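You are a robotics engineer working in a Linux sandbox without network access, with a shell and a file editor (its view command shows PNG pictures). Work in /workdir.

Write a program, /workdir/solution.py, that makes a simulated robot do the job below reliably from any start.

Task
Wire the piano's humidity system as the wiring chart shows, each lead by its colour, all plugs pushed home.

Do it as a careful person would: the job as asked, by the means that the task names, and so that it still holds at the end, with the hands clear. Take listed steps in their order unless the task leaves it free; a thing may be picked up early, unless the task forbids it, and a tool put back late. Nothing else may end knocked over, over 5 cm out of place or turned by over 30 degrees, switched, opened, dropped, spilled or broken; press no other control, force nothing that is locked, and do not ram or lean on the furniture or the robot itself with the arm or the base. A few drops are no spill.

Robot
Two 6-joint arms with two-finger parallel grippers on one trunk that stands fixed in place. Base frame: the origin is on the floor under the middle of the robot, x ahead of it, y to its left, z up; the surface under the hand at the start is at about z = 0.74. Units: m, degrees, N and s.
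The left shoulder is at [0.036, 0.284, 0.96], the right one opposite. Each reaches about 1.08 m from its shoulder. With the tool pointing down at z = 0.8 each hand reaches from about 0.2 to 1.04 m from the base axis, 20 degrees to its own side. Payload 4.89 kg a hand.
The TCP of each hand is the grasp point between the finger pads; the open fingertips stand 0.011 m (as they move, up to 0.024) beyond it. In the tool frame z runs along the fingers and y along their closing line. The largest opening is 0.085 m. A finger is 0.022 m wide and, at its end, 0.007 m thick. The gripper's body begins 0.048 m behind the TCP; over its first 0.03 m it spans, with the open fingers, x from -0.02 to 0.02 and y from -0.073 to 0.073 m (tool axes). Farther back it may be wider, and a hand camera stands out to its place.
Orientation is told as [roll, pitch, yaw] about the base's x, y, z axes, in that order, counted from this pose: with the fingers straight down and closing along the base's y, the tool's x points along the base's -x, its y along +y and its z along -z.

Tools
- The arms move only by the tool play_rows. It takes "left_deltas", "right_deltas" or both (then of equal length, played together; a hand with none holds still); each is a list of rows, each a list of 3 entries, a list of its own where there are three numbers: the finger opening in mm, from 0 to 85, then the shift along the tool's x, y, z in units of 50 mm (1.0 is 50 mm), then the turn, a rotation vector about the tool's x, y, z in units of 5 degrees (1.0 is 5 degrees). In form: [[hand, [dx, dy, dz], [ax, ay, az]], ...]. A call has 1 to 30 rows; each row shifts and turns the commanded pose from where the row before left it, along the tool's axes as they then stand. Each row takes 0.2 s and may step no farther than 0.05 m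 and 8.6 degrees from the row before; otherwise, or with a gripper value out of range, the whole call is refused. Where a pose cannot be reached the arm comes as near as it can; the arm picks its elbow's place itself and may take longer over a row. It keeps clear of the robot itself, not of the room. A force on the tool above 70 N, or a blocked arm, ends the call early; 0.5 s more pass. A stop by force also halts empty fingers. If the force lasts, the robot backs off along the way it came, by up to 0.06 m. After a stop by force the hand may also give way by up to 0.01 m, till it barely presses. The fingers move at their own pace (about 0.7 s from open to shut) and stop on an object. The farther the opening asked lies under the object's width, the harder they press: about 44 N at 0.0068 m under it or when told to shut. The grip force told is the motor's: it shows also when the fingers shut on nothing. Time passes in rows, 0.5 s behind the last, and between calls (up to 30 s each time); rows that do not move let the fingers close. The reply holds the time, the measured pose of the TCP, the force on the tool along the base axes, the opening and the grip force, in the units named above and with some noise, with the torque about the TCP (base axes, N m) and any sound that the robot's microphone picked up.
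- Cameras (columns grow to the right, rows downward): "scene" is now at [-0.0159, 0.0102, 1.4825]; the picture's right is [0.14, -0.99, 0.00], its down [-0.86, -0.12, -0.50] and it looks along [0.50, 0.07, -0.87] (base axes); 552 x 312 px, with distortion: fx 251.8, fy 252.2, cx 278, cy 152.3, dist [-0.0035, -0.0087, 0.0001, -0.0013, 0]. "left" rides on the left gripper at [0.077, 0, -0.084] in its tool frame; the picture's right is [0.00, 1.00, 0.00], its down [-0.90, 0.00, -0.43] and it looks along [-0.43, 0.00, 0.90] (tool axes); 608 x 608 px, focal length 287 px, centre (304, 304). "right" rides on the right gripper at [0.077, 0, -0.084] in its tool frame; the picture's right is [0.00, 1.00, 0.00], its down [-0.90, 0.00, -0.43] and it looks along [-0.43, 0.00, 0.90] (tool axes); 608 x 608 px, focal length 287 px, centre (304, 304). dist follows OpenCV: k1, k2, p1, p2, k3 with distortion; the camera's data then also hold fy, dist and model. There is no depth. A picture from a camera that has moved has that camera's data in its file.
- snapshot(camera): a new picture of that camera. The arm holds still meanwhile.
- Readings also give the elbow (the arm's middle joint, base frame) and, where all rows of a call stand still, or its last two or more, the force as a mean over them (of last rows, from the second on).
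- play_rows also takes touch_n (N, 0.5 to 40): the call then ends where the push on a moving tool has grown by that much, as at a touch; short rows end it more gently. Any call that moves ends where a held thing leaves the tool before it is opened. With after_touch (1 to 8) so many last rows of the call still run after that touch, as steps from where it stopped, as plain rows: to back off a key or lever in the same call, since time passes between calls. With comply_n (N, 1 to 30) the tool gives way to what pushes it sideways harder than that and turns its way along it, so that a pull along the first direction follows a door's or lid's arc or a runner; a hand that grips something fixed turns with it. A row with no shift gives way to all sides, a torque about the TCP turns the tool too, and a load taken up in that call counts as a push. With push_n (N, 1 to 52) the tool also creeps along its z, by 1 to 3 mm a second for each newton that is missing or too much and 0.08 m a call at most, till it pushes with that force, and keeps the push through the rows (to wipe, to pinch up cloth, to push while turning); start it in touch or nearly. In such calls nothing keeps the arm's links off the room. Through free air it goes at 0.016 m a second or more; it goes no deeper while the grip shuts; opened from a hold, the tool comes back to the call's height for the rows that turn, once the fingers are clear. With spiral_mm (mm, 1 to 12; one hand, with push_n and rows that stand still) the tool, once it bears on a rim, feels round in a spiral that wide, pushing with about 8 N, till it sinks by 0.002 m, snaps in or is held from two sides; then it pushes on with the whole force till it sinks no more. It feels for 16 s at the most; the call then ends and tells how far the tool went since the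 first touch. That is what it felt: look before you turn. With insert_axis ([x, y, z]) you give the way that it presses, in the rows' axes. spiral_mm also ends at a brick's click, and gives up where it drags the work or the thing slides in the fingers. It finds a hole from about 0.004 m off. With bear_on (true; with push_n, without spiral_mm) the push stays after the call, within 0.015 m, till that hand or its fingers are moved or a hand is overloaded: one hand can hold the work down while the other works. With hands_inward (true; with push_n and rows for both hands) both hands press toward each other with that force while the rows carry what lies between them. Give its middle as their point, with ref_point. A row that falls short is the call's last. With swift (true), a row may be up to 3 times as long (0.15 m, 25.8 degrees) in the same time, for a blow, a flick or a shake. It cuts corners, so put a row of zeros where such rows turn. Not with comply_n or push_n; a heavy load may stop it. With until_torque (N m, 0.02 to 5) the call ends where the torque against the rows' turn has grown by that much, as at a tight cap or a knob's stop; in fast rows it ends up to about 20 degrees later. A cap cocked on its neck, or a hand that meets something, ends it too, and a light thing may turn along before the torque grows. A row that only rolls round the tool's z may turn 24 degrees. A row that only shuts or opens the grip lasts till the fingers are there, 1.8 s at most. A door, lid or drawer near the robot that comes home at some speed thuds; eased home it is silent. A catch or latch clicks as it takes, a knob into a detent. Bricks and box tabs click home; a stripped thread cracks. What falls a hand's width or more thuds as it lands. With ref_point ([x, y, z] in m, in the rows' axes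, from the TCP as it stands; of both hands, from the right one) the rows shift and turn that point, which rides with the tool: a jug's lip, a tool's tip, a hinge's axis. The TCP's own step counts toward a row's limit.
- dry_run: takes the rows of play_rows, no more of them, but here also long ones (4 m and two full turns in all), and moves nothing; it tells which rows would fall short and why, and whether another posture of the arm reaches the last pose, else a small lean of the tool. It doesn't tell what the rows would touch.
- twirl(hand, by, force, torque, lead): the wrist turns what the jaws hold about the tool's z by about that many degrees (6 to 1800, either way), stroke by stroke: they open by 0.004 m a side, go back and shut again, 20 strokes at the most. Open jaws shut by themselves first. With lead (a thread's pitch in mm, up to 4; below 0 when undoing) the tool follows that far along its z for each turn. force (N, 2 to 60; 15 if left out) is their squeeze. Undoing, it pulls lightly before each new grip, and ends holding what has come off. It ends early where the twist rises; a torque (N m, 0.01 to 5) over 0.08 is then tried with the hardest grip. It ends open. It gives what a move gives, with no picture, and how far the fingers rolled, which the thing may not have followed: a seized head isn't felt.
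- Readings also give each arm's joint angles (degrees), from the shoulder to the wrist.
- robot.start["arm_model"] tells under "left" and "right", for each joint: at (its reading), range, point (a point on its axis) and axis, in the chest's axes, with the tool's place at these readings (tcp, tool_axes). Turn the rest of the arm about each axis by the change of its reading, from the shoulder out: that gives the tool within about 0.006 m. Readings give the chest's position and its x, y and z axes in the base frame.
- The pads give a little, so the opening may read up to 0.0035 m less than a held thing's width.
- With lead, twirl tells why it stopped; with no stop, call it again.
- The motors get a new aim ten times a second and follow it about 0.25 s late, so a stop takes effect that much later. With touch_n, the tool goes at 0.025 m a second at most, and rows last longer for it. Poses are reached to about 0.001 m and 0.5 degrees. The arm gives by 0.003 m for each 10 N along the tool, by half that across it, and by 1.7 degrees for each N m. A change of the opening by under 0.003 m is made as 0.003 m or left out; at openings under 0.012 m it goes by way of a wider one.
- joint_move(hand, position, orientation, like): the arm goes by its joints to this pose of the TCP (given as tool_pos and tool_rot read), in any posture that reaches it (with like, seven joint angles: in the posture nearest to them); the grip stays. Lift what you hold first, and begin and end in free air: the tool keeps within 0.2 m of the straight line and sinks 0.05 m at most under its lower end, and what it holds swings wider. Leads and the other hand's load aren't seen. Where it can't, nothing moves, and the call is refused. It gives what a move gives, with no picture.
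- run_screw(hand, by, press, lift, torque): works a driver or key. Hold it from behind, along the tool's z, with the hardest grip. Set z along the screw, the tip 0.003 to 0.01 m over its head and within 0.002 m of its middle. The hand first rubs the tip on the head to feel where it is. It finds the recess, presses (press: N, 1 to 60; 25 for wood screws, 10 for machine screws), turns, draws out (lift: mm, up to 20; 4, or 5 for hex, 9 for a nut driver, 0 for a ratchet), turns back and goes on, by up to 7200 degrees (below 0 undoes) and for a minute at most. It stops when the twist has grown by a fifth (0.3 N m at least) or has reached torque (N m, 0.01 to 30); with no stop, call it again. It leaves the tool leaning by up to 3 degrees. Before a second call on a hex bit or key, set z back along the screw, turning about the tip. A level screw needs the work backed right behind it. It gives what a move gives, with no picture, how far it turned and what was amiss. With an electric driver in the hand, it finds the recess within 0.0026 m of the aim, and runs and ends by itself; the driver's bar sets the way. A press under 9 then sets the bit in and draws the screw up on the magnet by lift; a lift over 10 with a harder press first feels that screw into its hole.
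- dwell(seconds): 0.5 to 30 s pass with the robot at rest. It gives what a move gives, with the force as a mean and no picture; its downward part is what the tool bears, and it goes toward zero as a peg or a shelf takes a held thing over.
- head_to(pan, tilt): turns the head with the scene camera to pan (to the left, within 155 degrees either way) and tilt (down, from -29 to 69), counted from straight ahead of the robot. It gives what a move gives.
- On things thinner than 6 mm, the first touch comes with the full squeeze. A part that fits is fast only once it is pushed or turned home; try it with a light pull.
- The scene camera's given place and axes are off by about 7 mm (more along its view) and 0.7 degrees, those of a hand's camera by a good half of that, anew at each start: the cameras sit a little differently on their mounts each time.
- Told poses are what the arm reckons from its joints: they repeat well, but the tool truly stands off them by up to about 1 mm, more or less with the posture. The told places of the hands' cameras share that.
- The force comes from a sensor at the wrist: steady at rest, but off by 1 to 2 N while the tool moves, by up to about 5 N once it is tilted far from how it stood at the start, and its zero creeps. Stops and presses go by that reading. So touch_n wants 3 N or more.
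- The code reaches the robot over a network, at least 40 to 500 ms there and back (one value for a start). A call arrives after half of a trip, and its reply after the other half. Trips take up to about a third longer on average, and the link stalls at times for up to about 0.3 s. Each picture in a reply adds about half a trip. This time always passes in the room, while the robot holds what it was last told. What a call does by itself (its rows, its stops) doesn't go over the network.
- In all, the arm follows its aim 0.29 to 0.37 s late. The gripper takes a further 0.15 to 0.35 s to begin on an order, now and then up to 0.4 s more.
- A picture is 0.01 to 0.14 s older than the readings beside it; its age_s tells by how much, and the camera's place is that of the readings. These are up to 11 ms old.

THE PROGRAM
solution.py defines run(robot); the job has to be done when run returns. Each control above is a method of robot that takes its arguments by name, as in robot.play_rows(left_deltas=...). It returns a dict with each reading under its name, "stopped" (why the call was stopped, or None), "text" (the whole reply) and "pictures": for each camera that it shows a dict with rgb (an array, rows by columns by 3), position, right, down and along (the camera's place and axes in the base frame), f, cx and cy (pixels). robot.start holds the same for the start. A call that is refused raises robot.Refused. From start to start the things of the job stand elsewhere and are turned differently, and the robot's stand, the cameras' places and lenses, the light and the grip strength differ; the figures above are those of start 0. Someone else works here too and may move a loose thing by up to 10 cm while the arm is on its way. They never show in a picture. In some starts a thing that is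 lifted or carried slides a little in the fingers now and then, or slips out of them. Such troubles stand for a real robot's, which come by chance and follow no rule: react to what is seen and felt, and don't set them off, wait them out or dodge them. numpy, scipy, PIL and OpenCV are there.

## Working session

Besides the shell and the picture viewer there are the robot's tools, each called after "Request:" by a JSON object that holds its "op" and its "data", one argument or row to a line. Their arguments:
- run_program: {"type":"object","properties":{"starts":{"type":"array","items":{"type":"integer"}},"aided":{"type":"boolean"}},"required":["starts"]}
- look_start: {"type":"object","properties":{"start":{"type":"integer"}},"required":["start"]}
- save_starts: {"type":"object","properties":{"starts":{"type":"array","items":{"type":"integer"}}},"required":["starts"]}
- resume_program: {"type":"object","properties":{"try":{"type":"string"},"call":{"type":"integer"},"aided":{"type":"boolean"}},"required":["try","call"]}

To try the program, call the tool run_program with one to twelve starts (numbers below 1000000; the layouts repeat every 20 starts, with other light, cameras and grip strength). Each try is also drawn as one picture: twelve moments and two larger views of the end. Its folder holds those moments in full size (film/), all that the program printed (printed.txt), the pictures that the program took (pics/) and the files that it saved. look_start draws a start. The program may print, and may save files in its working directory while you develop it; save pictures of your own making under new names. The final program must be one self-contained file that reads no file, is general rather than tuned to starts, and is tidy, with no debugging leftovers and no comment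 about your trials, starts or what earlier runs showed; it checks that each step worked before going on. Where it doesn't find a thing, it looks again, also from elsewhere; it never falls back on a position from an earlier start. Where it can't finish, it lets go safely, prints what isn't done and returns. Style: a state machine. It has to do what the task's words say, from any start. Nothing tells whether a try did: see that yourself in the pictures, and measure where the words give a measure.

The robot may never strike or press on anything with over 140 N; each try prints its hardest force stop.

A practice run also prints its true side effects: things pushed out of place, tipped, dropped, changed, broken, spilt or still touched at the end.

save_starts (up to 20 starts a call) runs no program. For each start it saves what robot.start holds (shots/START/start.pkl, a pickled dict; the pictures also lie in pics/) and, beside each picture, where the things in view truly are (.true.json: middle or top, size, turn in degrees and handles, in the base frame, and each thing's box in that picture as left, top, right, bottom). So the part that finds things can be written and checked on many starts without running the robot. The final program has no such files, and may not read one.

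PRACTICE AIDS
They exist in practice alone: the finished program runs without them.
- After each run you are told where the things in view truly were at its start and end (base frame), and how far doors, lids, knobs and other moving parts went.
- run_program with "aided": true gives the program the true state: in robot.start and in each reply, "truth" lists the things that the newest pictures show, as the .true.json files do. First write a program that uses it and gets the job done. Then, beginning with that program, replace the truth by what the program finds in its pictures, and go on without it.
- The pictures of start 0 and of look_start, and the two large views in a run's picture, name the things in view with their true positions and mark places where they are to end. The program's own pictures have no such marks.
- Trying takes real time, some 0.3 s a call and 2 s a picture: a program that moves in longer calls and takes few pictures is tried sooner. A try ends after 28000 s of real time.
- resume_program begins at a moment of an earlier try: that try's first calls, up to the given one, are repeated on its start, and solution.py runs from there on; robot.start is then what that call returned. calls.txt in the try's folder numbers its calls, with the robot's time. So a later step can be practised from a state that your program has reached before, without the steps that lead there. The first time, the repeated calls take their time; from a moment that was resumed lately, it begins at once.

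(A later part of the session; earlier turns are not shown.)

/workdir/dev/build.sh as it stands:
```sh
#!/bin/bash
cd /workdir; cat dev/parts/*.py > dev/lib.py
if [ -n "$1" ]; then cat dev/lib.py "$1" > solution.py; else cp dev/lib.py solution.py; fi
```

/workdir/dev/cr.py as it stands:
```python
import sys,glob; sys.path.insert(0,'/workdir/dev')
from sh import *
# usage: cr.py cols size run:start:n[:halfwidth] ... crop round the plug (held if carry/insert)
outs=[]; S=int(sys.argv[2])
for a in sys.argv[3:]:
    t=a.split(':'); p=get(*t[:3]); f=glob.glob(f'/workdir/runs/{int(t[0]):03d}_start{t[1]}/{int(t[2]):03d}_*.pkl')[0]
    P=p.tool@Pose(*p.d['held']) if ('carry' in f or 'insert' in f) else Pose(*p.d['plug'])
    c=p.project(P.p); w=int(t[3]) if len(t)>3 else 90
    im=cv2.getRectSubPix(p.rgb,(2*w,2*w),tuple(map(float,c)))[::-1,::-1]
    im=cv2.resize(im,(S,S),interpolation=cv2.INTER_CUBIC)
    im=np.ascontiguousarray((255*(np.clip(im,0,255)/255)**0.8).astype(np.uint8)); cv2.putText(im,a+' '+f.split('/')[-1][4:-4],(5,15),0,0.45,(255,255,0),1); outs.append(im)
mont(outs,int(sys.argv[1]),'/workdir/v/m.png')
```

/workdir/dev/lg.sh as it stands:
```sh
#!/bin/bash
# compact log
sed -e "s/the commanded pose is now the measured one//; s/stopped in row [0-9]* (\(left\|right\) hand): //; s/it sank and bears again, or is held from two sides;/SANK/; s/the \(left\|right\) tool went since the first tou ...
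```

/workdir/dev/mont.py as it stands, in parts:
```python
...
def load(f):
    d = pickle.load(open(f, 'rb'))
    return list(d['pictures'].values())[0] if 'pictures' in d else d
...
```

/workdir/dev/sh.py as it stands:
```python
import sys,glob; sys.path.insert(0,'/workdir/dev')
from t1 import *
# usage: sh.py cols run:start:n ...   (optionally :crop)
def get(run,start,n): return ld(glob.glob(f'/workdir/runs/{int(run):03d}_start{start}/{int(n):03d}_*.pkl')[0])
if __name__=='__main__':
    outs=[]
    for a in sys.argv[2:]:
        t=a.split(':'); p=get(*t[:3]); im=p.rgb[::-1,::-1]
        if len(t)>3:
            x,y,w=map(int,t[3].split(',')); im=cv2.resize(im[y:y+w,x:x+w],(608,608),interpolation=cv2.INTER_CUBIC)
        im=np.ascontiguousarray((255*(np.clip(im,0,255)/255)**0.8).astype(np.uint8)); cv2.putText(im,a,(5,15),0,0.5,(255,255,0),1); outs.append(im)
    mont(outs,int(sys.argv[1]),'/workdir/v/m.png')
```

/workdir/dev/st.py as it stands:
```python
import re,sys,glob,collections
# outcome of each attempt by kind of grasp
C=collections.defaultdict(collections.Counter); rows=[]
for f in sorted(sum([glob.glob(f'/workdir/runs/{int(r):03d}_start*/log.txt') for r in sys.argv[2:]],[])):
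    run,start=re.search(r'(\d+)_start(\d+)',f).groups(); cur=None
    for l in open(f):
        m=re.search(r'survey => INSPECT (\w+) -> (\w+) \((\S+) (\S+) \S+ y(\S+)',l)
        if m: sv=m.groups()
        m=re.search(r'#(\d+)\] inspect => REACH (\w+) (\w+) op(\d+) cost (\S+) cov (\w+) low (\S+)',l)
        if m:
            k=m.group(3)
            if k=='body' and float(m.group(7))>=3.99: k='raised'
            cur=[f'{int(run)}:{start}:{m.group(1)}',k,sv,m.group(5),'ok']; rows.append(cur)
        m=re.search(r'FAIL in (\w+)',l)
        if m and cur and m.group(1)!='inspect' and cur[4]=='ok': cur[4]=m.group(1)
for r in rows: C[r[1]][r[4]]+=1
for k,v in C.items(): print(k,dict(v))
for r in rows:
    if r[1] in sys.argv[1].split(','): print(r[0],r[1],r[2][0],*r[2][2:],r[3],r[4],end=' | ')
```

```bash
cd /workdir; for s in 108 109 111 113; do echo "== $s"; dev/lg.sh runs/016_start$s/log.txt 150 | grep -B3 -A3 "FAIL in push" | grep -v "^--\|FAIL\|survey =>"| sed 's/ cov.*low/ low/; s/ \[[0-9., ]*\]$//'; done; python dev/st.py none 16; grep -h -B2 -A1 "FAIL in shift" runs/016_*/log.txt | grep -v "^--\|FAIL" | sed 's/ cov.*low 0.0//; s/(cpu.*//; s/stopped in//; s/array//; s/ off \[[^]]*\]//' | cut -c1-110
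```

```text
== 108
[775s c358 #92] carry => INSERT  w16.0 F [-0.1 -0.3  0.4] at [-104.  135.   61.]
   socket
[780s c361 #93] insert => PUSH 
[788s c365 #93] push => LET_GO  gap 2.8 w16.0 F [-1.  -0.4  0.1] at [-27. 134.  62.]
   check LIGHTS (-4.1 -0.0 -0.7 y-0 p-0.5)
   check HEATER (-1.6 -1.3 0.0 y4 p-0.8)
[940s c432 #108] verify => RETAKE 
[952s c438 #108] retake => PUSH 
[960s c443 #108] push => LET_GO  gap -0.6 w14.0 F [-0.4  0.2  0.8] at [-22. 203.  61.]
   check HEATER (0.7 0.2 0.1 y0 p-0.1)
== 109
   socket [ 0.   0.1 -0. ]
[887s c439 #113] insert => PUSH 
   ! 889.4 ['TOUCH'] (([-1.8, -0.2, -0.4]), 0.016)
[892s c442 #113] push => PUT_BACK  gap 27.9 w16.0 F [-0.  -0.2 -0.3] at [-51. 134.  62.]
[902s c443 #113] put_back => LET_GO 
== 111
   check HEATER (-1.5 -0.3 -0.6 y3 p-0.0)
[818s c444 #112] verify => RETAKE 
[828s c450 #112] retake => PUSH 
[835s c455 #112] push => LET_GO  gap -0.9 w13.7 F [-0.4 -0.6 -2.7] at [-21. 203.  61.]
   check HEATER (-0.3 0.9 -0.1 y-0 p0.3)
   check 1 (-1.7 0.3 0.1 y1 p0.4)
[854s c466 #116] verify => RETAKE 
[863s c472 #116] retake => PUSH 
[870s c477 #116] push => LET_GO  gap -0.3 w16.0 F [-1.6  0.6  0.1] at [-22.  64.  62.]
   check 1 (0.8 -0.2 0.6 y0 p1.5)
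== 113
   socket
[440s c239 #62] insert => PUSH 
   ! 442.8 ['TOUCH'] (([-0.4,  0.2, -1.3]), 0.0137)
[444s c241 #62] push => LET_GO  gap 4.2 w13.7 F [-0.2  0.3 -1. ] at [-28. -32.  64.]
   check 4 None
   check 4 (-0.8 0.8 -0.2 y-2 p-1.6)
[811s c446 #114] verify => RETAKE 
[820s c452 #114] retake => PUSH 
[827s c457 #114] push => LET_GO  gap -1.5 w13.7 F [-2.9  1.2 -2.7] at [-21. -32.  62.]
   check 4 (0.7 -0.3 0.1 y0 p-0.4)
ends {'ok': 3, 'reach': 1}
body {'ok': 53, 'carry': 44, 'push': 6, 'reach': 3}
cord {'ok': 35, 'shift': 12}
raised {'carry': 4, 'ok': 4}
[718s c330 #85] reach => SHIFT left cord op18 cost 4.76 w4.3 F [-0.3 -0.5  0.5] 
   ! 721.2 [' row 12 (left hand): TOUCH'] (([3.4, 3. , 0.4]), 0.0043)
[721s c332 #85] shift => LET_GO  w4.3 F [3.4 3.  0.4] at [-127.  117.   40.] 
[747s c343 #88] reach => SHIFT left cord op18 cost 5.15 w4.8 F [ 0.2 -0.6  1. ] 
   ! 750.6 [' row 10 (left hand): TOUCH'] (([3. , 2.7, 1. ]), 0.0048)
[751s c345 #88] shift => LET_GO  w4.8 F [3.  2.7 1. ] at [-126.   92.   42.] 
[303s c157 #42] reach => SHIFT right cord op18 cost 4.13 w3.2 F [-1.2  0.4  0. ] 
   ! 307.2 [' row 17 (right hand): TOUCH'] (([ 2.7, -1.5, -0.2]), 0.0032)
[307s c159 #42] shift => LET_GO  w3.2 F [ 2.7 -1.5 -0.2] at [-104.   20.   42.] 
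[1079s c528 #133] reach => SHIFT left cord op18 cost 3.34 w3.2 F [ 1.1 -0.5  0.2] 
   ! 1083.5 [' row 18 (left hand): TOUCH'] (([4.9, 1. , 0.3]), 0.0032)
[1084s c530 #133] shift => LET_GO  w3.2 F [4.9 1.  0.3] at [-183.   35.   44.] 
[657s c350 #89] reach => SHIFT right cord op18 cost 5.97 w3.2 F [ 0.8 -0.8  1.2] 
   ! 659.0 [' row 8 (right hand): TOUCH'] (([ 4. , -0.6,  0.7]), 0.0032)
[659s c352 #89] shift => LET_GO  w3.2 F [ 4.  -0.6  0.7] at [-167.   62.   43.] 
[678s c363 #92] reach => SHIFT right cord op18 cost 4.74 w4.0 F [0.4 0.3 0.5] 
   ! 679.8 [' row 7 (right hand): TOUCH'] (([3.7, 0.8, 0.1]), 0.004)
[680s c365 #92] shift => LET_GO  w4.0 F [3.7 0.8 0.1] at [-156.   55.   40.] 
[696s c376 #95] reach => SHIFT right cord op18 cost 4.45 w3.6 F [ 0.9 -0.   0.7] 
   ! 698.3 [' row 8 (right hand): TOUCH'] (([3.7, 1.1, 0.3]), 0.0032)
[698s c378 #95] shift => LET_GO  w3.2 F [3.7 1.1 0.3] at [-165.   57.   40.] 
[736s c400 #101] reach => SHIFT right cord op18 cost 4.38 w3.2 F [0.2 0.4 0.4] 
   ! 738.0 [' row 8 (right hand): TOUCH'] (([3.3, 0.5, 0.1]), 0.0032)
[738s c402 #101] shift => LET_GO  w3.2 F [3.3 0.5 0.1] at [-173.   48.   40.] 
[100s c58 #17] reach => SHIFT right cord op18 cost 3.45 w2.7 F [ 0.6  1.4 -1.1] 
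   ! 105.7 [' row 26 (right hand): TOUCH'] (([0.4, 1.1, 0.1]), 0.0027)
[106s c60 #17] shift => LET_GO  w2.7 F [0.4 1.1 0.1] at [-141. -138.   31.] 
[463s c256 #67] reach => SHIFT right cord op18 cost 3.69 w2.3 F [ 0.8  0.6 -0.1] 
   ! 465.4 [' row 7 (right hand): TOUCH'] (([ 4.5,  0.8, -0.8]), 0.0023)
[465s c258 #67] shift => LET_GO  w2.3 F [ 4.5  0.8 -0.8] at [-98. -64.  38.] 
[483s c269 #70] reach => SHIFT right cord op18 cost 3.68 w2.3 F [ 1.3  1.  -0.4] 
   ! 485.3 [' row 7 (right hand): TOUCH'] (([ 4.8,  1.8, -1.9]), 0.0023)
[485s c271 #70] shift => LET_GO  w2.3 F [ 4.8  1.8 -1.9] at [-104.  -66.   41.] 
[602s c334 #86] reach => SHIFT right cord op18 cost 3.72 w2.7 F [0.5 0.  0.6] 
   ! 606.0 [' row 15 (right hand): TOUCH'] (([ 3. , -3.1, -0.3]), 0.0027)
[606s c336 #86] shift => LET_GO  w2.7 F [ 3.  -3.1 -0.3] at [-135.   94.   41.] 
```

```bash
cd /workdir; dev/lg.sh runs/016_start109/log.txt 120 | sed -n '/DROP white/,$p' | grep -v "check\|inspect =>\|socket\|insert =>" | sed 's/ cov.*low/ low/; s/ off.*//; s/ F \[.*//; s/ d (.*//' | head -60 | tr '\n' ';'; python - <<'EOF'
import pickle,glob
for f in sorted(glob.glob('/workdir/runs/016_start109/*reach_white.pkl')):
    d=pickle.load(open(f,'rb')); print(f[-19:-16],[(it['centre'],it['yaw'],it.get('tilt')) for it in d['truth'] if it['name']=='white plug'])
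EOF
python dev/cr.py 5 300 16:109:111:70 16:109:112:70 16:109:113:70 16:109:116:70 16:109:117:70
```

```text
   DROP white LIGHTS 4;   FAIL in carry line 1320 white body;[862s c423 #108] put_back => LET_GO ;[868s c427 #109] survey => INSPECT white -> LIGHTS (-32.0 147.0 7.0 y18 p-0.0);   fit #110 (-35.9 142.9 7.0 y23 p0.0) q1.00;   fit #111 (-35.7 143.1 11.1 y22 p7.6) q0.73;[880s c434 #111] reach => CARRY left body op26 cost 0.55 low 7.4 w16.0;   fit #112 (-93.4 134.1 41.0 y0 p0.1) q0.37;[882s c436 #112] carry => INSERT  w16.0;   ! 889.4 ['TOUCH'] (([-1.8, -0.2, -0.4]), 0.016);   FAIL in push line 1155 white body;[892s c442 #113] push => PUT_BACK  gap 27.9 w16.0;[902s c443 #113] put_back => LET_GO ;[907s c447 #114] survey => INSPECT white -> LIGHTS (-26.0 147.0 7.0 y18 p-0.0);   fit #115 (-30.2 144.4 7.0 y23 p0.0) q1.00;[919s c454 #116] reach => SHIFT left cord op18 cost 3.74 low 0.0 w2.8;[925s c456 #116] shift => LET_GO  w2.8;[932s c460 #117] survey => INSPECT white -> LIGHTS (-96.0 165.0 7.0 y-6 p-0.0);   fit #118 (-98.3 158.9 7.0 y-14 p-0.0) q0.98;[943s c467 #119] reach => SHIFT left cord op18 cost 2.83 low 0.0 w2.8;[952s c470 #119] shift => LET_GO  w2.8;[958s c474 #120] survey => INSPECT white -> LIGHTS (-161.0 68.0 7.0 y-6 p-0.0);   fit #121 (-161.8 67.7 7.0 y-6 p-0.0) q1.00;   fit #122 (-162.4 67.7 6.5 y-6 p-0.5) q1.00;[969s c481 #122] reach => CARRY left body op26 cost 0.00 low 1.5 w16.0;   fit #123 (-92.4 134.3 41.8 y0 p0.9) q0.38;[973s c483 #123] carry => INSERT  w16.0;[982s c488 #124] push => LET_GO  gap -0.8 w16.0;[988s c492 #125] survey => INSPECT white -> 1 (-255.0 -170.0 7.0 y-96 p-0.0);   fit #126 (-255.0 -169.4 7.0 y-96 p-0.0) q1.00;   fit #127 (-255.7 -168.8 7.4 y-96 p0.7) q1.00;[1007s c500 #127] reach => CARRY right body op26 cost 0.00 low 1.6 w16.0;   DROP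 white 1 4;   FAIL in carry line 1320 white body;[1029s c503 #127] put_back => LET_GO ;[1035s c507 #128] survey => INSPECT white -> 1 (-31.0 58.0 7.0 y0 p-0.0);   fit #129 (-35.4 57.0 7.0 y1 p0.0) q1.00;   ! 1051.0 ['TOUCH'] (([0.2, 0.1, 1.4]), 0.018);[1052s c515 #130] reach => SHIFT left cord op18 cost 2.80 low 0.0 w2.8;[1057s c517 #130] shift => LET_GO  w2.8;[1064s c521 #131] survey => INSPECT white -> 1 (-94.0 74.0 7.0 y6 p-0.0);   fit #132 (-96.0 73.9 7.0 y10 p0.0) q1.00;[1079s c528 #133] reach => SHIFT left cord op18 cost 3.34 low 0.0 w3.2;   ! 1083.5 ['TOUCH'] (([4.9, 1. , 0.3]), 0.0032);   FAIL in shift line 1105 white cord;[1084s c530 #133] shift => LET_GO  w3.2;[1093s c534 #134] survey => INSPECT white -> 1 (-126.0 65.0 7.0 y24 p-0.0);   fit #135 (-127.5 64.0 7.0 y26 p0.0) q0.67;[1104s c541 #136] reach => SHIFT left cord op18 cost 3.01 low 0.0 w2.8;[1110s c543 #136] shift => LET_GO  w2.8;[1116s c547 #137] survey => INSPECT white -> 1 (-189.0 50.0 7.0 y-24 p-0.0);   fit #138 (-189.1 50.7 7.0 y-21 p-0.0) q1.00;   fit #139 (-189.5 50.8 6.8 y-21 p0.1) q1.00;[1127s c554 #139] reach => CARRY left body op26 cost 0.00 low 1.5 w16.0;   fit #140 (-92.2 64.8 42.1 y0 p1.5) q0.65;[1137s c556 #140] carry => INSERT  w16.0;[1146s c561 #141] push => LET_GO  gap -0.8 w16.0;[1149s c563 #141] survey => VERIFY white -> 1 (-189.5 50.8 6.8 y-21 p0.1);[1170s c576 #147] verify => FINISH ;[1177s c579 #147] finish => None ;108 [([0.392, 0.315, 0.747], -1.0, 90), ([0.387, -0.115, 0.747], 180.0, 90)]
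111 [([0.599, 0.199, 0.753], -69.0, 67), ([0.388, -0.12, 0.747], -178.0, 90)]
116 [([0.605, 0.2, 0.751], -68.0, 72), ([0.388, -0.12, 0.747], 176.0, 90)]
119 [([0.537, 0.215, 0.76], -96.0, 105), ([0.389, -0.106, 0.747], 179.0, 90)]
122 [([0.473, 0.123, 0.747], -96.0, 90), ([0.386, -0.113, 0.747], -132.0, 91)]
127 [([0.622, 0.189, 0.782], -90.0, 89), ([0.378, -0.114, 0.747], 174.0, 90)]
130 [([0.622, 0.189, 0.782], -90.0, 90), ([0.601, 0.113, 0.75], -88.0, 75)]
133 [([0.622, 0.189, 0.782], -90.0, 90), ([0.539, 0.129, 0.749], -80.0, 81)]
136 [([0.622, 0.189, 0.782], -90.0, 90), ([0.508, 0.119, 0.752], -69.0, 96)]
139 [([0.622, 0.189, 0.782], -90.0, 90), ([0.445, 0.106, 0.747], -111.0, 90)]
```

View /workdir/v/m.png

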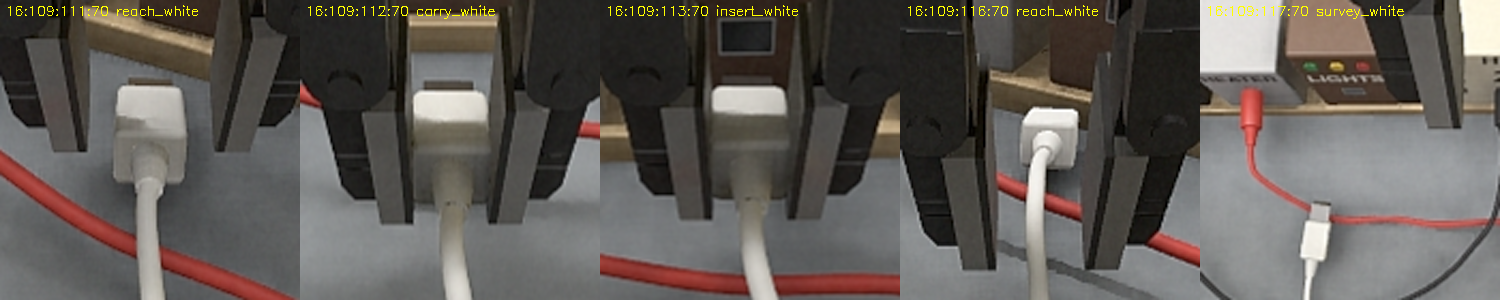

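```bash
cd /workdir; dev/build.sh dev/x_dbg.py; python -c "import solution"
```

```text
(no output)
```

Request:
{"op": "run_program", "data": {
  "starts": [28,29,30,31,32,33,34,35,36,37,38,39]
}}

```text
start 28: the program ran to its end; ended at 519 s after 261 calls; force stops 0; side effects: none; picture: runs/017_start28/film.png
truly, at the start (base frame, m): black lead middle [0.379, 0.192, 0.743]; black plug middle [0.352, 0.404, 0.747], turned 7.0 degrees; black plug middle [0.405, -0.021, 0.747], turned -173.0 degrees; red lead middle [0.465, 0.148, 0.743]; red plug middle [0.467, 0.362, 0.747], turned 0.0 degrees; red plug middle [0.465, -0.066, 0.747], turned 180.0 degrees; white lead middle [0.339, 0.082, 0.743]; white plug middle [0.33, 0.297, 0.747], turned 3.0 degrees; white plug middle [0.349, -0.133, 0.747], turned -177.0 degrees; yellow lead middle [0.532, 0.161, 0.743]; yellow plug middle [0.519, 0.377, 0.747], turned 3.0 degrees; yellow plug middle [0.545, -0.054, 0.747], turned -177.0 degrees; blue lead middle [0.43, 0.069, 0.743]; blue plug middle [0.441, 0.282, 0.747], turned -3.0 degrees; blue plug middle [0.42, -0.145, 0.747], turned 177.0 degrees; felt buffer middle [0.662, 0.5, 0.749], turned -90.0 degrees
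truly, at the end (base frame, m): black lead middle [0.475, 0.258, 0.762]; black plug middle [0.571, 0.38, 0.782], turned -90.0 degrees; black plug middle [0.571, 0.137, 0.782], turned -90.0 degrees; red lead middle [0.475, 0.184, 0.758]; red plug middle [0.57, 0.308, 0.782], turned -90.0 degrees; red plug middle [0.571, 0.073, 0.781], turned -90.0 degrees; white lead middle [0.46, 0.209, 0.761]; white plug middle [0.572, 0.239, 0.782], turned -90.0 degrees; white plug middle [0.572, 0.169, 0.782], turned -90.0 degrees; yellow lead middle [0.47, 0.04, 0.759]; yellow plug middle [0.573, 0.041, 0.782], turned -92.0 degrees; yellow plug middle [0.573, -0.027, 0.782], turned -90.0 degrees; blue lead middle [0.474, -0.018, 0.763]; blue plug middle [0.571, 0.105, 0.782], turned -90.0 degrees; blue plug middle [0.57, -0.137, 0.782], turned -90.0 degrees; key brush middle [0.375, -0.585, 0.77], turned -70.0 degrees
filled 10 rounds 14 sounds {'snap': 1, 'heard': 10} fails {}

start 29: the program ran to its end; ended at 534 s after 264 calls; force stops 0; side effects: none; picture: runs/017_start29/film.png
truly, at the start (base frame, m): black lead middle [0.447, 0.053, 0.743]; black plug middle [0.446, 0.267, 0.747], turned 0.0 degrees; black plug middle [0.445, -0.16, 0.747], turned 180.0 degrees; red lead middle [0.518, 0.067, 0.743]; red plug middle [0.514, 0.281, 0.747], turned 1.0 degrees; red plug middle [0.523, -0.146, 0.747], turned -179.0 degrees; white lead middle [0.39, 0.103, 0.743]; white plug middle [0.393, 0.318, 0.747], turned -1.0 degrees; white plug middle [0.387, -0.113, 0.747], turned 179.0 degrees; yellow lead middle [0.553, 0.066, 0.743]; yellow plug middle [0.546, 0.282, 0.747], turned 2.0 degrees; yellow plug middle [0.559, -0.15, 0.747], turned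 -178.0 degrees; blue lead middle [0.589, 0.096, 0.743]; blue plug middle [0.588, 0.31, 0.747], turned 0.0 degrees; blue plug middle [0.59, -0.118, 0.747], turned -180.0 degrees; key cleaner bottle middle [0.5, -0.47, 0.788], turned -90.0 degrees
truly, at the end (base frame, m): black lead middle [0.525, 0.207, 0.761]; black plug middle [0.621, 0.087, 0.782], turned -90.0 degrees; red lead middle [0.526, 0.133, 0.76]; red plug middle [0.621, 0.023, 0.783], turned -91.0 degrees; white lead middle [0.51, 0.157, 0.762]; white plug middle [0.622, 0.189, 0.782], turned -90.0 degrees; white plug middle [0.622, 0.119, 0.783], turned -90.0 degrees; yellow lead middle [0.518, -0.017, 0.76]; yellow plug middle [0.623, -0.009, 0.782], turned -90.0 degrees; yellow plug middle [0.623, -0.077, 0.782], turned -90.0 degrees; blue lead middle [0.526, -0.057, 0.763]; blue plug middle [0.62, 0.055, 0.782], turned -89.0 degrees; blue plug middle [0.62, -0.187, 0.783], turned -91.0 degrees; key brush middle [0.425, -0.635, 0.77], turned -70.0 degrees; polish bottle middle [0.425, -0.47, 0.799], turned -90.0 degrees; brass paste tin middle [0.425, -0.545, 0.761], turned -90.0 degrees
filled 10 rounds 14 sounds {'snap': 1, 'heard': 10} fails {}

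start 30: the program ran to its end; ended at 583 s after 251 calls; force stops 0; side effects: none; picture: runs/017_start30/film.png
truly, at the start (base frame, m): black lead middle [0.371, -0.006, 0.743]; black plug middle [0.384, 0.207, 0.747], turned -5.0 degrees; black plug middle [0.378, -0.219, 0.747], turned -172.0 degrees; red lead middle [0.436, 0.005, 0.743]; red plug middle [0.438, 0.218, 0.747], turned 0.0 degrees; red plug middle [0.435, -0.209, 0.747], turned 180.0 degrees; white lead middle [0.299, -0.065, 0.743]; white plug middle [0.296, 0.15, 0.747], turned 1.0 degrees; white plug middle [0.301, -0.281, 0.747], turned -179.0 degrees; yellow lead middle [0.491, -0.065, 0.743]; yellow plug middle [0.496, 0.151, 0.747], turned -1.0 degrees; yellow plug middle [0.485, -0.281, 0.747], turned 179.0 degrees; blue lead middle [0.341, -0.115, 0.743]; blue plug middle [0.359, 0.097, 0.747], turned -12.0 degrees; blue plug middle [0.334, -0.328, 0.747], turned 176.0 degrees; key cleaner bottle middle [0.4, -0.62, 0.788], turned -90.0 degrees
truly, at the end (base frame, m): black lead middle [0.425, 0.055, 0.762]; black plug middle [0.52, 0.18, 0.782], turned -90.0 degrees; black plug middle [0.52, -0.063, 0.783], turned -90.0 degrees; red lead middle [0.424, -0.01, 0.76]; red plug middle [0.521, 0.108, 0.782], turned -90.0 degrees; red plug middle [0.521, -0.127, 0.782], turned -90.0 degrees; white lead middle [0.41, 0.008, 0.762]; white plug middle [0.522, 0.039, 0.782], turned -90.0 degrees; white plug middle [0.522, -0.031, 0.782], turned -90.0 degrees; yellow lead middle [0.447, -0.132, 0.769]; yellow plug middle [0.523, -0.159, 0.782], turned -91.0 degrees; yellow plug middle [0.523, -0.227, 0.782], turned -90.0 degrees; blue lead middle [0.425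, -0.216, 0.763]; blue plug middle [0.52, -0.095, 0.782], turned -90.0 degrees; blue plug middle [0.521, -0.337, 0.782], turned -90.0 degrees; polish bottle middle [0.325, -0.62, 0.799], turned -90.0 degrees
filled 10 rounds 13 sounds {'snap': 1, 'heard': 10} fails {}

start 31: the program ran to its end; ended at 582 s after 285 calls; force stops 0; side effects: none; picture: runs/017_start31/film.png
truly, at the start (base frame, m): black lead middle [0.323, -0.153, 0.744]; black plug middle [0.319, 0.06, 0.747], turned -2.0 degrees; black plug middle [0.32, -0.367, 0.747], turned -180.0 degrees; red lead middle [0.472, -0.173, 0.743]; red plug middle [0.458, 0.036, 0.747], turned -11.0 degrees; red plug middle [0.506, -0.381, 0.747], turned -179.0 degrees; white lead middle [0.344, 0.014, 0.743]; white plug middle [0.393, 0.223, 0.747], turned -11.0 degrees; white plug middle [0.284, -0.192, 0.747], turned 169.0 degrees; yellow lead middle [0.469, -0.059, 0.744]; yellow plug middle [0.49, 0.156, 0.747], turned -5.0 degrees; yellow plug middle [0.441, -0.273, 0.747], turned 174.0 degrees; blue lead middle [0.417, -0.096, 0.743]; blue plug middle [0.437, 0.117, 0.747], turned -7.0 degrees; blue plug middle [0.395, -0.309, 0.747], turned 174.0 degrees; wiring chart middle [0.799, 0.016, 0.873], turned -90.0 degrees
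truly, at the end (base frame, m): black lead middle [0.425, 0.058, 0.763]; black plug middle [0.521, 0.18, 0.782], turned -90.0 degrees; black plug middle [0.521, -0.063, 0.783], turned -90.0 degrees; red lead middle [0.475, -0.042, 0.77]; red plug middle [0.521, 0.108, 0.782], turned -90.0 degrees; red plug middle [0.521, -0.127, 0.782], turned -90.0 degrees; white lead middle [0.416, 0.022, 0.761]; white plug middle [0.522, 0.039, 0.782], turned -90.0 degrees; white plug middle [0.522, -0.03, 0.782], turned -90.0 degrees; yellow lead middle [0.429, -0.163, 0.762]; yellow plug middle [0.523, -0.158, 0.782], turned -91.0 degrees; yellow plug middle [0.523, -0.227, 0.782], turned -90.0 degrees; blue lead middle [0.425, -0.216, 0.763]; blue plug middle [0.521, -0.095, 0.782], turned -90.0 degrees; blue plug middle [0.521, -0.337, 0.782], turned -90.0 degrees; polish bottle middle [0.325, -0.62, 0.799], turned -90.0 degrees
filled 10 rounds 15 sounds {'snap': 0, 'heard': 10} fails {'shift:yellow:cord': 1, 'push:red:body': 1}

start 32: the program ran to its end; ended at 630 s after 263 calls; force stops 0; side effects: none; picture: runs/017_start32/film.png
truly, at the start (base frame, m): black lead middle [0.381, 0.132, 0.743]; black plug middle [0.382, 0.346, 0.747], turned 0.0 degrees; black plug middle [0.378, -0.081, 0.747], turned 180.0 degrees; red lead middle [0.548, -0.016, 0.743]; red plug middle [0.539, 0.198, 0.747], turned 3.0 degrees; red plug middle [0.56, -0.229, 0.747], turned -177.0 degrees; white lead middle [0.337, 0.091, 0.743]; white plug middle [0.342, 0.306, 0.747], turned -1.0 degrees; white plug middle [0.331, -0.125, 0.747], turned 179.0 degrees; yellow lead middle [0.526, 0.117, 0.743]; yellow plug middle [0.512, 0.333, 0.747], turned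 4.0 degrees; yellow plug middle [0.541, -0.098, 0.747], turned -176.0 degrees; blue lead middle [0.447, -0.019, 0.743]; blue plug middle [0.414, 0.193, 0.747], turned 9.0 degrees; blue plug middle [0.479, -0.23, 0.747], turned -171.0 degrees; felt buffer middle [0.662, 0.45, 0.749], turned -90.0 degrees
truly, at the end (base frame, m): black lead middle [0.475, 0.209, 0.762]; black plug middle [0.571, 0.33, 0.782], turned -90.0 degrees; black plug middle [0.571, 0.087, 0.782], turned -91.0 degrees; red lead middle [0.474, 0.139, 0.76]; red plug middle [0.571, 0.258, 0.782], turned -90.0 degrees; red plug middle [0.571, 0.023, 0.782], turned -90.0 degrees; white lead middle [0.46, 0.159, 0.762]; white plug middle [0.572, 0.189, 0.782], turned -90.0 degrees; white plug middle [0.572, 0.119, 0.782], turned -90.0 degrees; yellow lead middle [0.463, -0.037, 0.764]; yellow plug middle [0.573, -0.009, 0.782], turned 90.0 degrees; yellow plug middle [0.573, -0.077, 0.782], turned 90.0 degrees; blue lead middle [0.473, -0.067, 0.769]; blue plug middle [0.57, 0.055, 0.782], turned -90.0 degrees; blue plug middle [0.57, -0.187, 0.782], turned -90.0 degrees; key brush middle [0.375, -0.635, 0.77], turned -70.0 degrees
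filled 10 rounds 14 sounds {'snap': 1, 'heard': 10} fails {}

start 33: the program ran to its end; ended at 560 s after 279 calls; force stops 0; side effects: none; picture: runs/017_start33/film.png
truly, at the start (base frame, m): black lead middle [0.33, -0.056, 0.743]; black plug middle [0.318, 0.158, 0.747], turned 3.0 degrees; black plug middle [0.34, -0.269, 0.747], turned -177.0 degrees; red lead middle [0.438, 0.021, 0.744]; red plug middle [0.42, 0.232, 0.747], turned 0.0 degrees; red plug middle [0.511, -0.175, 0.747], turned -146.0 degrees; white lead middle [0.314, -0.15, 0.743]; white plug middle [0.314, 0.065, 0.747], turned 0.0 degrees; white plug middle [0.314, -0.366, 0.747], turned -180.0 degrees; yellow lead middle [0.481, -0.084, 0.743]; yellow plug middle [0.502, 0.13, 0.747], turned -6.0 degrees; yellow plug middle [0.5, -0.296, 0.747], turned -163.0 degrees; blue lead middle [0.425, -0.176, 0.743]; blue plug middle [0.387, 0.034, 0.747], turned 10.0 degrees; blue plug middle [0.464, -0.386, 0.747], turned -167.0 degrees; felt buffer middle [0.612, 0.3, 0.749], turned -90.0 degrees
truly, at the end (base frame, m): black lead middle [0.425, 0.058, 0.761]; black plug middle [0.521, 0.18, 0.782], turned -90.0 degrees; black plug middle [0.521, -0.063, 0.782], turned -90.0 degrees; red lead middle [0.426, -0.014, 0.757]; red plug middle [0.521, 0.108, 0.782], turned -89.0 degrees; red plug middle [0.521, -0.127, 0.781], turned -91.0 degrees; white lead middle [0.41, 0.009, 0.761]; white plug middle [0.522, 0.039, 0.782], turned -90.0 degrees; white plug middle [0.522, -0.031, 0.781], turned -90.0 degrees; yellow lead middle [0.421, -0.169, 0.758]; yellow plug middle [0.522, -0.159, 0.782], turned -90.0 degrees; yellow plug middle [0.523, -0.227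, 0.782], turned -90.0 degrees; blue lead middle [0.424, -0.216, 0.764]; blue plug middle [0.521, -0.095, 0.782], turned -90.0 degrees; blue plug middle [0.52, -0.337, 0.782], turned -90.0 degrees; polish bottle middle [0.325, -0.62, 0.799], turned -90.0 degrees
filled 10 rounds 15 sounds {'snap': 1, 'heard': 10} fails {'shift:blue:cord': 1}

start 34: the program ran to its end; ended at 597 s after 251 calls; force stops 0; side effects: none; picture: runs/017_start34/film.png
truly, at the start (base frame, m): black lead middle [0.462, 0.159, 0.744]; black plug middle [0.517, 0.364, 0.747], turned -18.0 degrees; black plug middle [0.441, -0.052, 0.747], turned -177.0 degrees; red lead middle [0.482, 0.134, 0.743]; red plug middle [0.447, 0.343, 0.747], turned 0.0 degrees; red plug middle [0.524, -0.074, 0.747], turned -175.0 degrees; white lead middle [0.398, 0.053, 0.743]; white plug middle [0.403, 0.268, 0.747], turned -2.0 degrees; white plug middle [0.392, -0.162, 0.747], turned 178.0 degrees; yellow lead middle [0.568, 0.036, 0.743]; yellow plug middle [0.546, 0.251, 0.747], turned 6.0 degrees; yellow plug middle [0.59, -0.179, 0.747], turned -174.0 degrees; blue lead middle [0.483, -0.036, 0.744]; blue plug middle [0.61, 0.116, 0.747], turned -63.0 degrees; blue plug middle [0.44, -0.239, 0.747], turned 174.0 degrees; felt buffer middle [0.712, 0.45, 0.749], turned -90.0 degrees
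truly, at the end (base frame, m): black lead middle [0.527, 0.205, 0.76]; black plug middle [0.621, 0.33, 0.782], turned -90.0 degrees; black plug middle [0.621, 0.087, 0.783], turned -91.0 degrees; red lead middle [0.525, 0.137, 0.76]; red plug middle [0.621, 0.258, 0.782], turned -90.0 degrees; red plug middle [0.62, 0.023, 0.782], turned -90.0 degrees; white lead middle [0.51, 0.158, 0.762]; white plug middle [0.623, 0.189, 0.782], turned -90.0 degrees; white plug middle [0.622, 0.119, 0.782], turned -90.0 degrees; yellow lead middle [0.521, -0.013, 0.762]; yellow plug middle [0.623, -0.009, 0.782], turned -90.0 degrees; yellow plug middle [0.623, -0.077, 0.782], turned -90.0 degrees; blue lead middle [0.526, -0.06, 0.763]; blue plug middle [0.62, 0.055, 0.782], turned -89.0 degrees; blue plug middle [0.62, -0.187, 0.782], turned -90.0 degrees; key brush middle [0.425, -0.635, 0.77], turned -70.0 degrees
filled 10 rounds 13 sounds {'snap': 1, 'heard': 10} fails {}

start 35: the program ran to its end; ended at 530 s after 281 calls; force stops 0; side effects: none; picture: runs/017_start35/film.png
truly, at the start (base frame, m): black lead middle [0.484, 0.187, 0.745]; black plug middle [0.425, 0.392, 0.747], turned 13.0 degrees; black plug middle [0.535, -0.02, 0.747], turned -167.0 degrees; red lead middle [0.475, 0.131, 0.743]; red plug middle [0.49, 0.343, 0.747], turned 5.0 degrees; red plug middle [0.462, -0.081, 0.747], turned -177.0 degrees; white lead middle [0.345, 0.09, 0.743]; white plug middle [0.343, 0.306, 0.747], turned 1.0 degrees; white plug middle [0.347, -0.125, 0.747], turned -179.0 degrees; yellow lead middle [0.521, 0.059, 0.743]; yellow plug middle [0.542, 0.274, 0.747], turned -6.0 degrees; yellow plug middle [0.499, -0.156, 0.747],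 turned 174.0 degrees; blue lead middle [0.411, 0.103, 0.743]; blue plug middle [0.417, 0.317, 0.747], turned -2.0 degrees; blue plug middle [0.405, -0.11, 0.747], turned 178.0 degrees; felt buffer middle [0.662, 0.5, 0.749], turned -90.0 degrees
truly, at the end (base frame, m): black lead middle [0.475, 0.258, 0.762]; black plug middle [0.57, 0.137, 0.783], turned -91.0 degrees; red lead middle [0.474, 0.19, 0.759]; red plug middle [0.571, 0.073, 0.782], turned -90.0 degrees; white lead middle [0.459, 0.209, 0.761]; white plug middle [0.572, 0.239, 0.782], turned -90.0 degrees; white plug middle [0.572, 0.169, 0.782], turned -90.0 degrees; yellow lead middle [0.518, 0.045, 0.758]; yellow plug middle [0.573, 0.041, 0.782], turned -90.0 degrees; yellow plug middle [0.573, -0.027, 0.782], turned -90.0 degrees; blue lead middle [0.475, -0.017, 0.761]; blue plug middle [0.57, 0.105, 0.782], turned -90.0 degrees; blue plug middle [0.571, -0.137, 0.781], turned -90.0 degrees; key brush middle [0.375, -0.585, 0.77], turned -70.0 degrees; brass paste tin middle [0.375, -0.495, 0.761], turned -90.0 degrees; wax stick middle [0.445, -0.495, 0.767], turned -90.0 degrees
filled 10 rounds 15 sounds {'snap': 0, 'heard': 10} fails {'push:yellow:body': 1}

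start 36: the program ran to its end; ended at 530 s after 277 calls; force stops 0; side effects: none; picture: runs/017_start36/film.png
truly, at the start (base frame, m): black lead middle [0.364, 0.038, 0.743]; black plug middle [0.395, 0.25, 0.747], turned -9.0 degrees; black plug middle [0.331, -0.173, 0.747], turned 171.0 degrees; red lead middle [0.459, 0.057, 0.743]; red plug middle [0.511, 0.264, 0.747], turned -14.0 degrees; red plug middle [0.411, -0.151, 0.747], turned 169.0 degrees; white lead middle [0.276, -0.101, 0.743]; white plug middle [0.277, 0.114, 0.747], turned 0.0 degrees; white plug middle [0.275, -0.317, 0.747], turned 180.0 degrees; yellow lead middle [0.497, -0.088, 0.743]; yellow plug middle [0.493, 0.128, 0.747], turned 1.0 degrees; yellow plug middle [0.501, -0.304, 0.747], turned -179.0 degrees; blue lead middle [0.393, -0.074, 0.743]; blue plug middle [0.369, 0.138, 0.747], turned 6.0 degrees; blue plug middle [0.417, -0.286, 0.747], turned -174.0 degrees; key cleaner bottle middle [0.4, -0.57, 0.788], turned -90.0 degrees
truly, at the end (base frame, m): black lead middle [0.425, 0.109, 0.762]; black plug middle [0.521, 0.23, 0.782], turned -90.0 degrees; black plug middle [0.521, -0.013, 0.782], turned -91.0 degrees; red lead middle [0.425, 0.034, 0.759]; red plug middle [0.521, 0.158, 0.782], turned -89.0 degrees; red plug middle [0.521, -0.077, 0.782], turned -90.0 degrees; white lead middle [0.41, 0.058, 0.762]; white plug middle [0.522, 0.089, 0.782], turned -90.0 degrees; white plug middle [0.522, 0.019, 0.782], turned -90.0 degrees; yellow lead middle [0.421, -0.12, 0.76]; yellow plug middle [0.523, -0.109, 0.782], turned -90.0 degrees; yellow plug middle [0.523, -0.177, 0.782], turned -90.0 degrees; blue lead middle [0.424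, -0.166, 0.765]; blue plug middle [0.521, -0.045, 0.782], turned -90.0 degrees; blue plug middle [0.521, -0.287, 0.782], turned -90.0 degrees; polish bottle middle [0.325, -0.57, 0.799], turned -90.0 degrees
filled 10 rounds 15 sounds {'snap': 1, 'heard': 11, 'thud': 1} fails {'carry:blue:body': 1}

start 37: the program ran to its end; ended at 524 s after 278 calls; force stops 0; side effects: none; picture: runs/017_start37/film.png
truly, at the start (base frame, m): black lead middle [0.384, -0.09, 0.743]; black plug middle [0.372, 0.123, 0.747], turned 3.0 degrees; black plug middle [0.394, -0.304, 0.747], turned -177.0 degrees; red lead middle [0.504, -0.118, 0.744]; red plug middle [0.475, 0.092, 0.747], turned -1.0 degrees; red plug middle [0.547, -0.326, 0.747], turned -175.0 degrees; white lead middle [0.332, -0.046, 0.743]; white plug middle [0.334, 0.17, 0.747], turned 0.0 degrees; white plug middle [0.33, -0.261, 0.747], turned 180.0 degrees; yellow lead middle [0.516, 0.014, 0.744]; yellow plug middle [0.518, 0.228, 0.747], turned -4.0 degrees; yellow plug middle [0.466, -0.186, 0.751], turned 143.0 degrees; blue lead middle [0.506, -0.073, 0.744]; blue plug middle [0.568, 0.131, 0.747], turned -13.0 degrees; blue plug middle [0.455, -0.279, 0.747], turned 174.0 degrees; key cleaner bottle middle [0.45, -0.57, 0.788], turned -90.0 degrees
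truly, at the end (base frame, m): black lead middle [0.475, 0.108, 0.763]; black plug middle [0.571, 0.23, 0.782], turned -90.0 degrees; black plug middle [0.571, -0.013, 0.782], turned -90.0 degrees; red lead middle [0.479, 0.025, 0.763]; red plug middle [0.571, 0.158, 0.782], turned -90.0 degrees; red plug middle [0.57, -0.077, 0.782], turned -90.0 degrees; white lead middle [0.459, 0.057, 0.763]; white plug middle [0.572, 0.089, 0.782], turned -90.0 degrees; white plug middle [0.572, 0.019, 0.783], turned -90.0 degrees; yellow lead middle [0.492, -0.087, 0.768]; yellow plug middle [0.573, -0.109, 0.782], turned 87.0 degrees; yellow plug middle [0.573, -0.177, 0.782], turned 90.0 degrees; blue lead middle [0.476, -0.162, 0.759]; blue plug middle [0.571, -0.045, 0.782], turned -90.0 degrees; blue plug middle [0.571, -0.287, 0.782], turned -90.0 degrees; polish bottle middle [0.375, -0.57, 0.799], turned -90.0 degrees
filled 10 rounds 15 sounds {'snap': 1, 'heard': 10} fails {}

start 38: the program ran to its end; ended at 485 s after 248 calls; force stops 0; side effects: none; picture: runs/017_start38/film.png
truly, at the start (base frame, m): black lead middle [0.377, -0.011, 0.743]; black plug middle [0.43, 0.196, 0.747], turned -15.0 degrees; black plug middle [0.322, -0.218, 0.747], turned 165.0 degrees; red lead middle [0.46, 0.005, 0.743]; red plug middle [0.495, 0.216, 0.747], turned -9.0 degrees; red plug middle [0.428, -0.207, 0.747], turned 171.0 degrees; white lead middle [0.309, -0.156, 0.743]; white plug middle [0.309, 0.06, 0.747], turned 0.0 degrees; white plug middle [0.309, -0.371, 0.747], turned -180.0 degrees; yellow lead middle [0.461, -0.116, 0.743]; yellow plug middle [0.461, 0.099, 0.747], turned 4.0 degrees; yellow plug middle [0.456, -0.332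, 0.747], turned 179.0 degrees; blue lead middle [0.377, -0.171, 0.743]; blue plug middle [0.372, 0.043, 0.747], turned 3.0 degrees; blue plug middle [0.381, -0.385, 0.747], turned -179.0 degrees; key cleaner bottle middle [0.4, -0.62, 0.788], turned -90.0 degrees
truly, at the end (base frame, m): black lead middle [0.445, 0.028, 0.769]; black plug middle [0.521, 0.18, 0.782], turned -89.0 degrees; black plug middle [0.521, -0.063, 0.782], turned -90.0 degrees; red lead middle [0.426, -0.012, 0.758]; red plug middle [0.521, 0.108, 0.782], turned -90.0 degrees; red plug middle [0.521, -0.127, 0.782], turned -90.0 degrees; white lead middle [0.409, 0.008, 0.762]; white plug middle [0.522, 0.039, 0.782], turned -90.0 degrees; white plug middle [0.522, -0.031, 0.782], turned -90.0 degrees; yellow lead middle [0.428, -0.168, 0.767]; yellow plug middle [0.522, -0.159, 0.782], turned 90.0 degrees; yellow plug middle [0.523, -0.227, 0.782], turned 90.0 degrees; blue lead middle [0.434, -0.195, 0.759]; blue plug middle [0.521, -0.095, 0.782], turned -89.0 degrees; blue plug middle [0.52, -0.336, 0.782], turned -92.0 degrees; polish bottle middle [0.325, -0.62, 0.799], turned -90.0 degrees
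filled 10 rounds 13 sounds {'snap': 1, 'heard': 10} fails {}

start 39: the program ran to its end; ended at 526 s after 271 calls; force stops 0; side effects: none; picture: runs/017_start39/film.png
truly, at the start (base frame, m): black lead middle [0.375, 0.141, 0.743]; black plug middle [0.417, 0.35, 0.747], turned -10.0 degrees; black plug middle [0.352, -0.07, 0.747], turned -177.0 degrees; red lead middle [0.415, 0.073, 0.743]; red plug middle [0.42, 0.287, 0.747], turned -2.0 degrees; red plug middle [0.414, -0.14, 0.747], turned -179.0 degrees; white lead middle [0.31, -0.015, 0.743]; white plug middle [0.288, 0.199, 0.747], turned 6.0 degrees; white plug middle [0.332, -0.23, 0.747], turned -174.0 degrees; yellow lead middle [0.474, 0.118, 0.743]; yellow plug middle [0.496, 0.333, 0.747], turned -6.0 degrees; yellow plug middle [0.452, -0.097, 0.747], turned 174.0 degrees; blue lead middle [0.386, 0.004, 0.744]; blue plug middle [0.367, 0.216, 0.747], turned -2.0 degrees; blue plug middle [0.41, -0.209, 0.747], turned -174.0 degrees; pedal box cover middle [0.432, 0.495, 0.768], turned 0.0 degrees
truly, at the end (base frame, m): black lead middle [0.448, 0.185, 0.76]; black plug middle [0.521, 0.33, 0.782], turned -90.0 degrees; black plug middle [0.521, 0.087, 0.782], turned -90.0 degrees; red lead middle [0.435, 0.126, 0.758]; red plug middle [0.521, 0.258, 0.782], turned -88.0 degrees; red plug middle [0.521, 0.023, 0.781], turned -91.0 degrees; white lead middle [0.41, 0.158, 0.761]; white plug middle [0.522, 0.189, 0.782], turned -90.0 degrees; white plug middle [0.522, 0.119, 0.782], turned -90.0 degrees; yellow lead middle [0.46, 0.005, 0.758]; yellow plug middle [0.523, -0.009, 0.782], turned -90.0 degrees; yellow plug middle [0.523, -0.077, 0.782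], turned -90.0 degrees; blue lead middle [0.444, -0.038, 0.764]; blue plug middle [0.52, 0.055, 0.782], turned 90.0 degrees; blue plug middle [0.52, -0.186, 0.781], turned 88.0 degrees; key brush middle [0.325, -0.635, 0.77], turned -70.0 degrees
filled 10 rounds 14 sounds {'snap': 0, 'heard': 10} fails {'shift:red:cord': 1, 'push:black:body': 1}
```

```bash
cd /workdir; dev/lg.sh runs/017_start36/log.txt 200 | grep -B5 -A3 "FAIL"; for s in 31 35 39; do dev/lg.sh runs/017_start$s/log.txt 110 | grep -B3 -A3 "FAIL in push" | grep "check\|push =>\|!"; done; for d in runs/017_start*; do echo -n "${d: -2}: "; grep "check" $d/log.txt | tail -10 | awk '{gsub(/\(/,"",$3); printf "%s ",$3}'; grep "check" $d/log.txt | tail -10 | awk '{gsub(/y/,"",$6); v=($6<0?-$6:$6); if(v>m)m=v} END{print " max skew",m}'; done; cat runs/017_start36/printed.txt | head; grep -h "heard" runs/01[57]*/log.txt | cut -c1-250
```

```text
   fit #41 (-175.2 109.9 7.0 y91 p0.0) q1.00 d (0.9 0.2 -0.0 y1 p0.0)
[272s c147 #41] inspect => REACH left body op26 cost 0.87 cov False low 1.5
   fit #42 (-175.9 109.5 7.5 y91 p2.6) q0.96 d (-0.4 0.7 0.6 y1 p2.5)
[281s c151 #42] reach => CARRY left body op26 cost 0.87 cov False low 1.5 w13.6 off [ 0.5 -0.7 -0.2] F [-0.8  0.5  0.8]
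   ! 285.2 ['heard: thud', 'the held thing left the tool; '] (([-1.6,  0.1,  0.4]), 0.0)
   FAIL in carry line 1116 blue body
[285s c152 #42] carry => PUT_BACK  w0.0 F [-1.6  0.1  0.4] at [-163.   80.  104.]
[285s c152 #42] put_back => LET_GO 
[292s c156 #43] survey => INSPECT blue -> 3 (-180.0 107.0 7.0 y96 p-0.0)
   check HEATER (-0.9 -1.1 0.4 y4 p0.6) [1.0, 1.0, 0.55]
[524s c253 #66] push => LET_GO  gap -1.1 w13.7 F [-0.1 -0.1  0.5] at [-21. 203.  62.]
   check HEATER (0.1 0.1 -0.0 y0 p-0.0) [1.0, 1.0, 0.53]
   check 5 (-0.7 0.0 0.4 y0 p1.8) [0.95, 0.95, 0.57]
[484s c255 #69] push => LET_GO  gap -1.8 w14.0 F [-0.4 -1.1  0.8] at [-21. -64.  61.]
   check 5 (0.7 -0.0 0.2 y0 p0.6) [0.92, 0.76, 0.57]
   check POWER (-1.6 -0.2 -0.1 y2 p-0.3) [1.0, 1.0, 0.83]
[497s c253 #68] push => LET_GO  gap -1.7 w14.0 F [-1.9 -0.9  2.7] at [-21. 276.  60.]
   check POWER (0.3 0.4 -0.3 y-0 p-0.7) [1.0, 1.0, 0.76]
28: 0.3 -0.3 0.5 0.0 0.4 0.4 0.2 0.2 0.4 0.7  max skew 1
29: 0.6 0.2 -0.3 0.5 0.4 -0.4 0.1 0.4 0.4 -0.3  max skew 0
30: 0.3 0.0 0.4 0.5 0.1 0.0 0.3 0.5 0.6 1.1  max skew 0
31: 0.6 0.3 0.6 0.7 0.4 0.5 0.5 0.4 0.6 1.3  max skew 1
32: 0.6 0.6 0.9 0.5 0.6 0.1 0.6 0.5 0.6 0.2  max skew 0
33: 0.7 0.4 0.3 -0.1 0.3 0.3 0.1 -0.3 0.5 0.3  max skew 0
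34: 0.9 0.7 0.9 0.8 0.5 0.2 0.4 0.4 0.5 0.3  max skew 1
35: 0.3 0.2 0.5 -0.2 0.2 -0.1 0.2 0.5 0.6 0.9  max skew 0
36: 0.3 0.0 0.1 0.7 0.5 0.6 0.5 0.6 0.7 0.8  max skew 1
37: 0.5 0.5 0.2 0.5 0.4 0.3 -0.0 0.2 0.4 0.9  max skew 0
38: 0.4 0.2 0.5 0.1 0.5 0.5 0.3 0.0 0.3 -0.3  max skew 2
39: 0.3 0.0 0.3 0.4 0.2 -0.0 0.1 -0.1 0.4 0.1  max skew 1
filled 10 rounds 15 sounds {'snap': 1, 'heard': 11, 'thud': 1} fails {'carry:blue:body': 1}
   ! 532.1 ['heard: snap', 'stopped in row 14 (right hand): TOUCH'] (array([2.4, 0.3, 0.3]), 0.016)
   ! 285.2 ['heard: thud', 'stopped in row 6 (left hand): the held thing left the tool; the commanded pose is now the measured one'] (array([-1.6,  0.1,  0.4]), 0.0)
```

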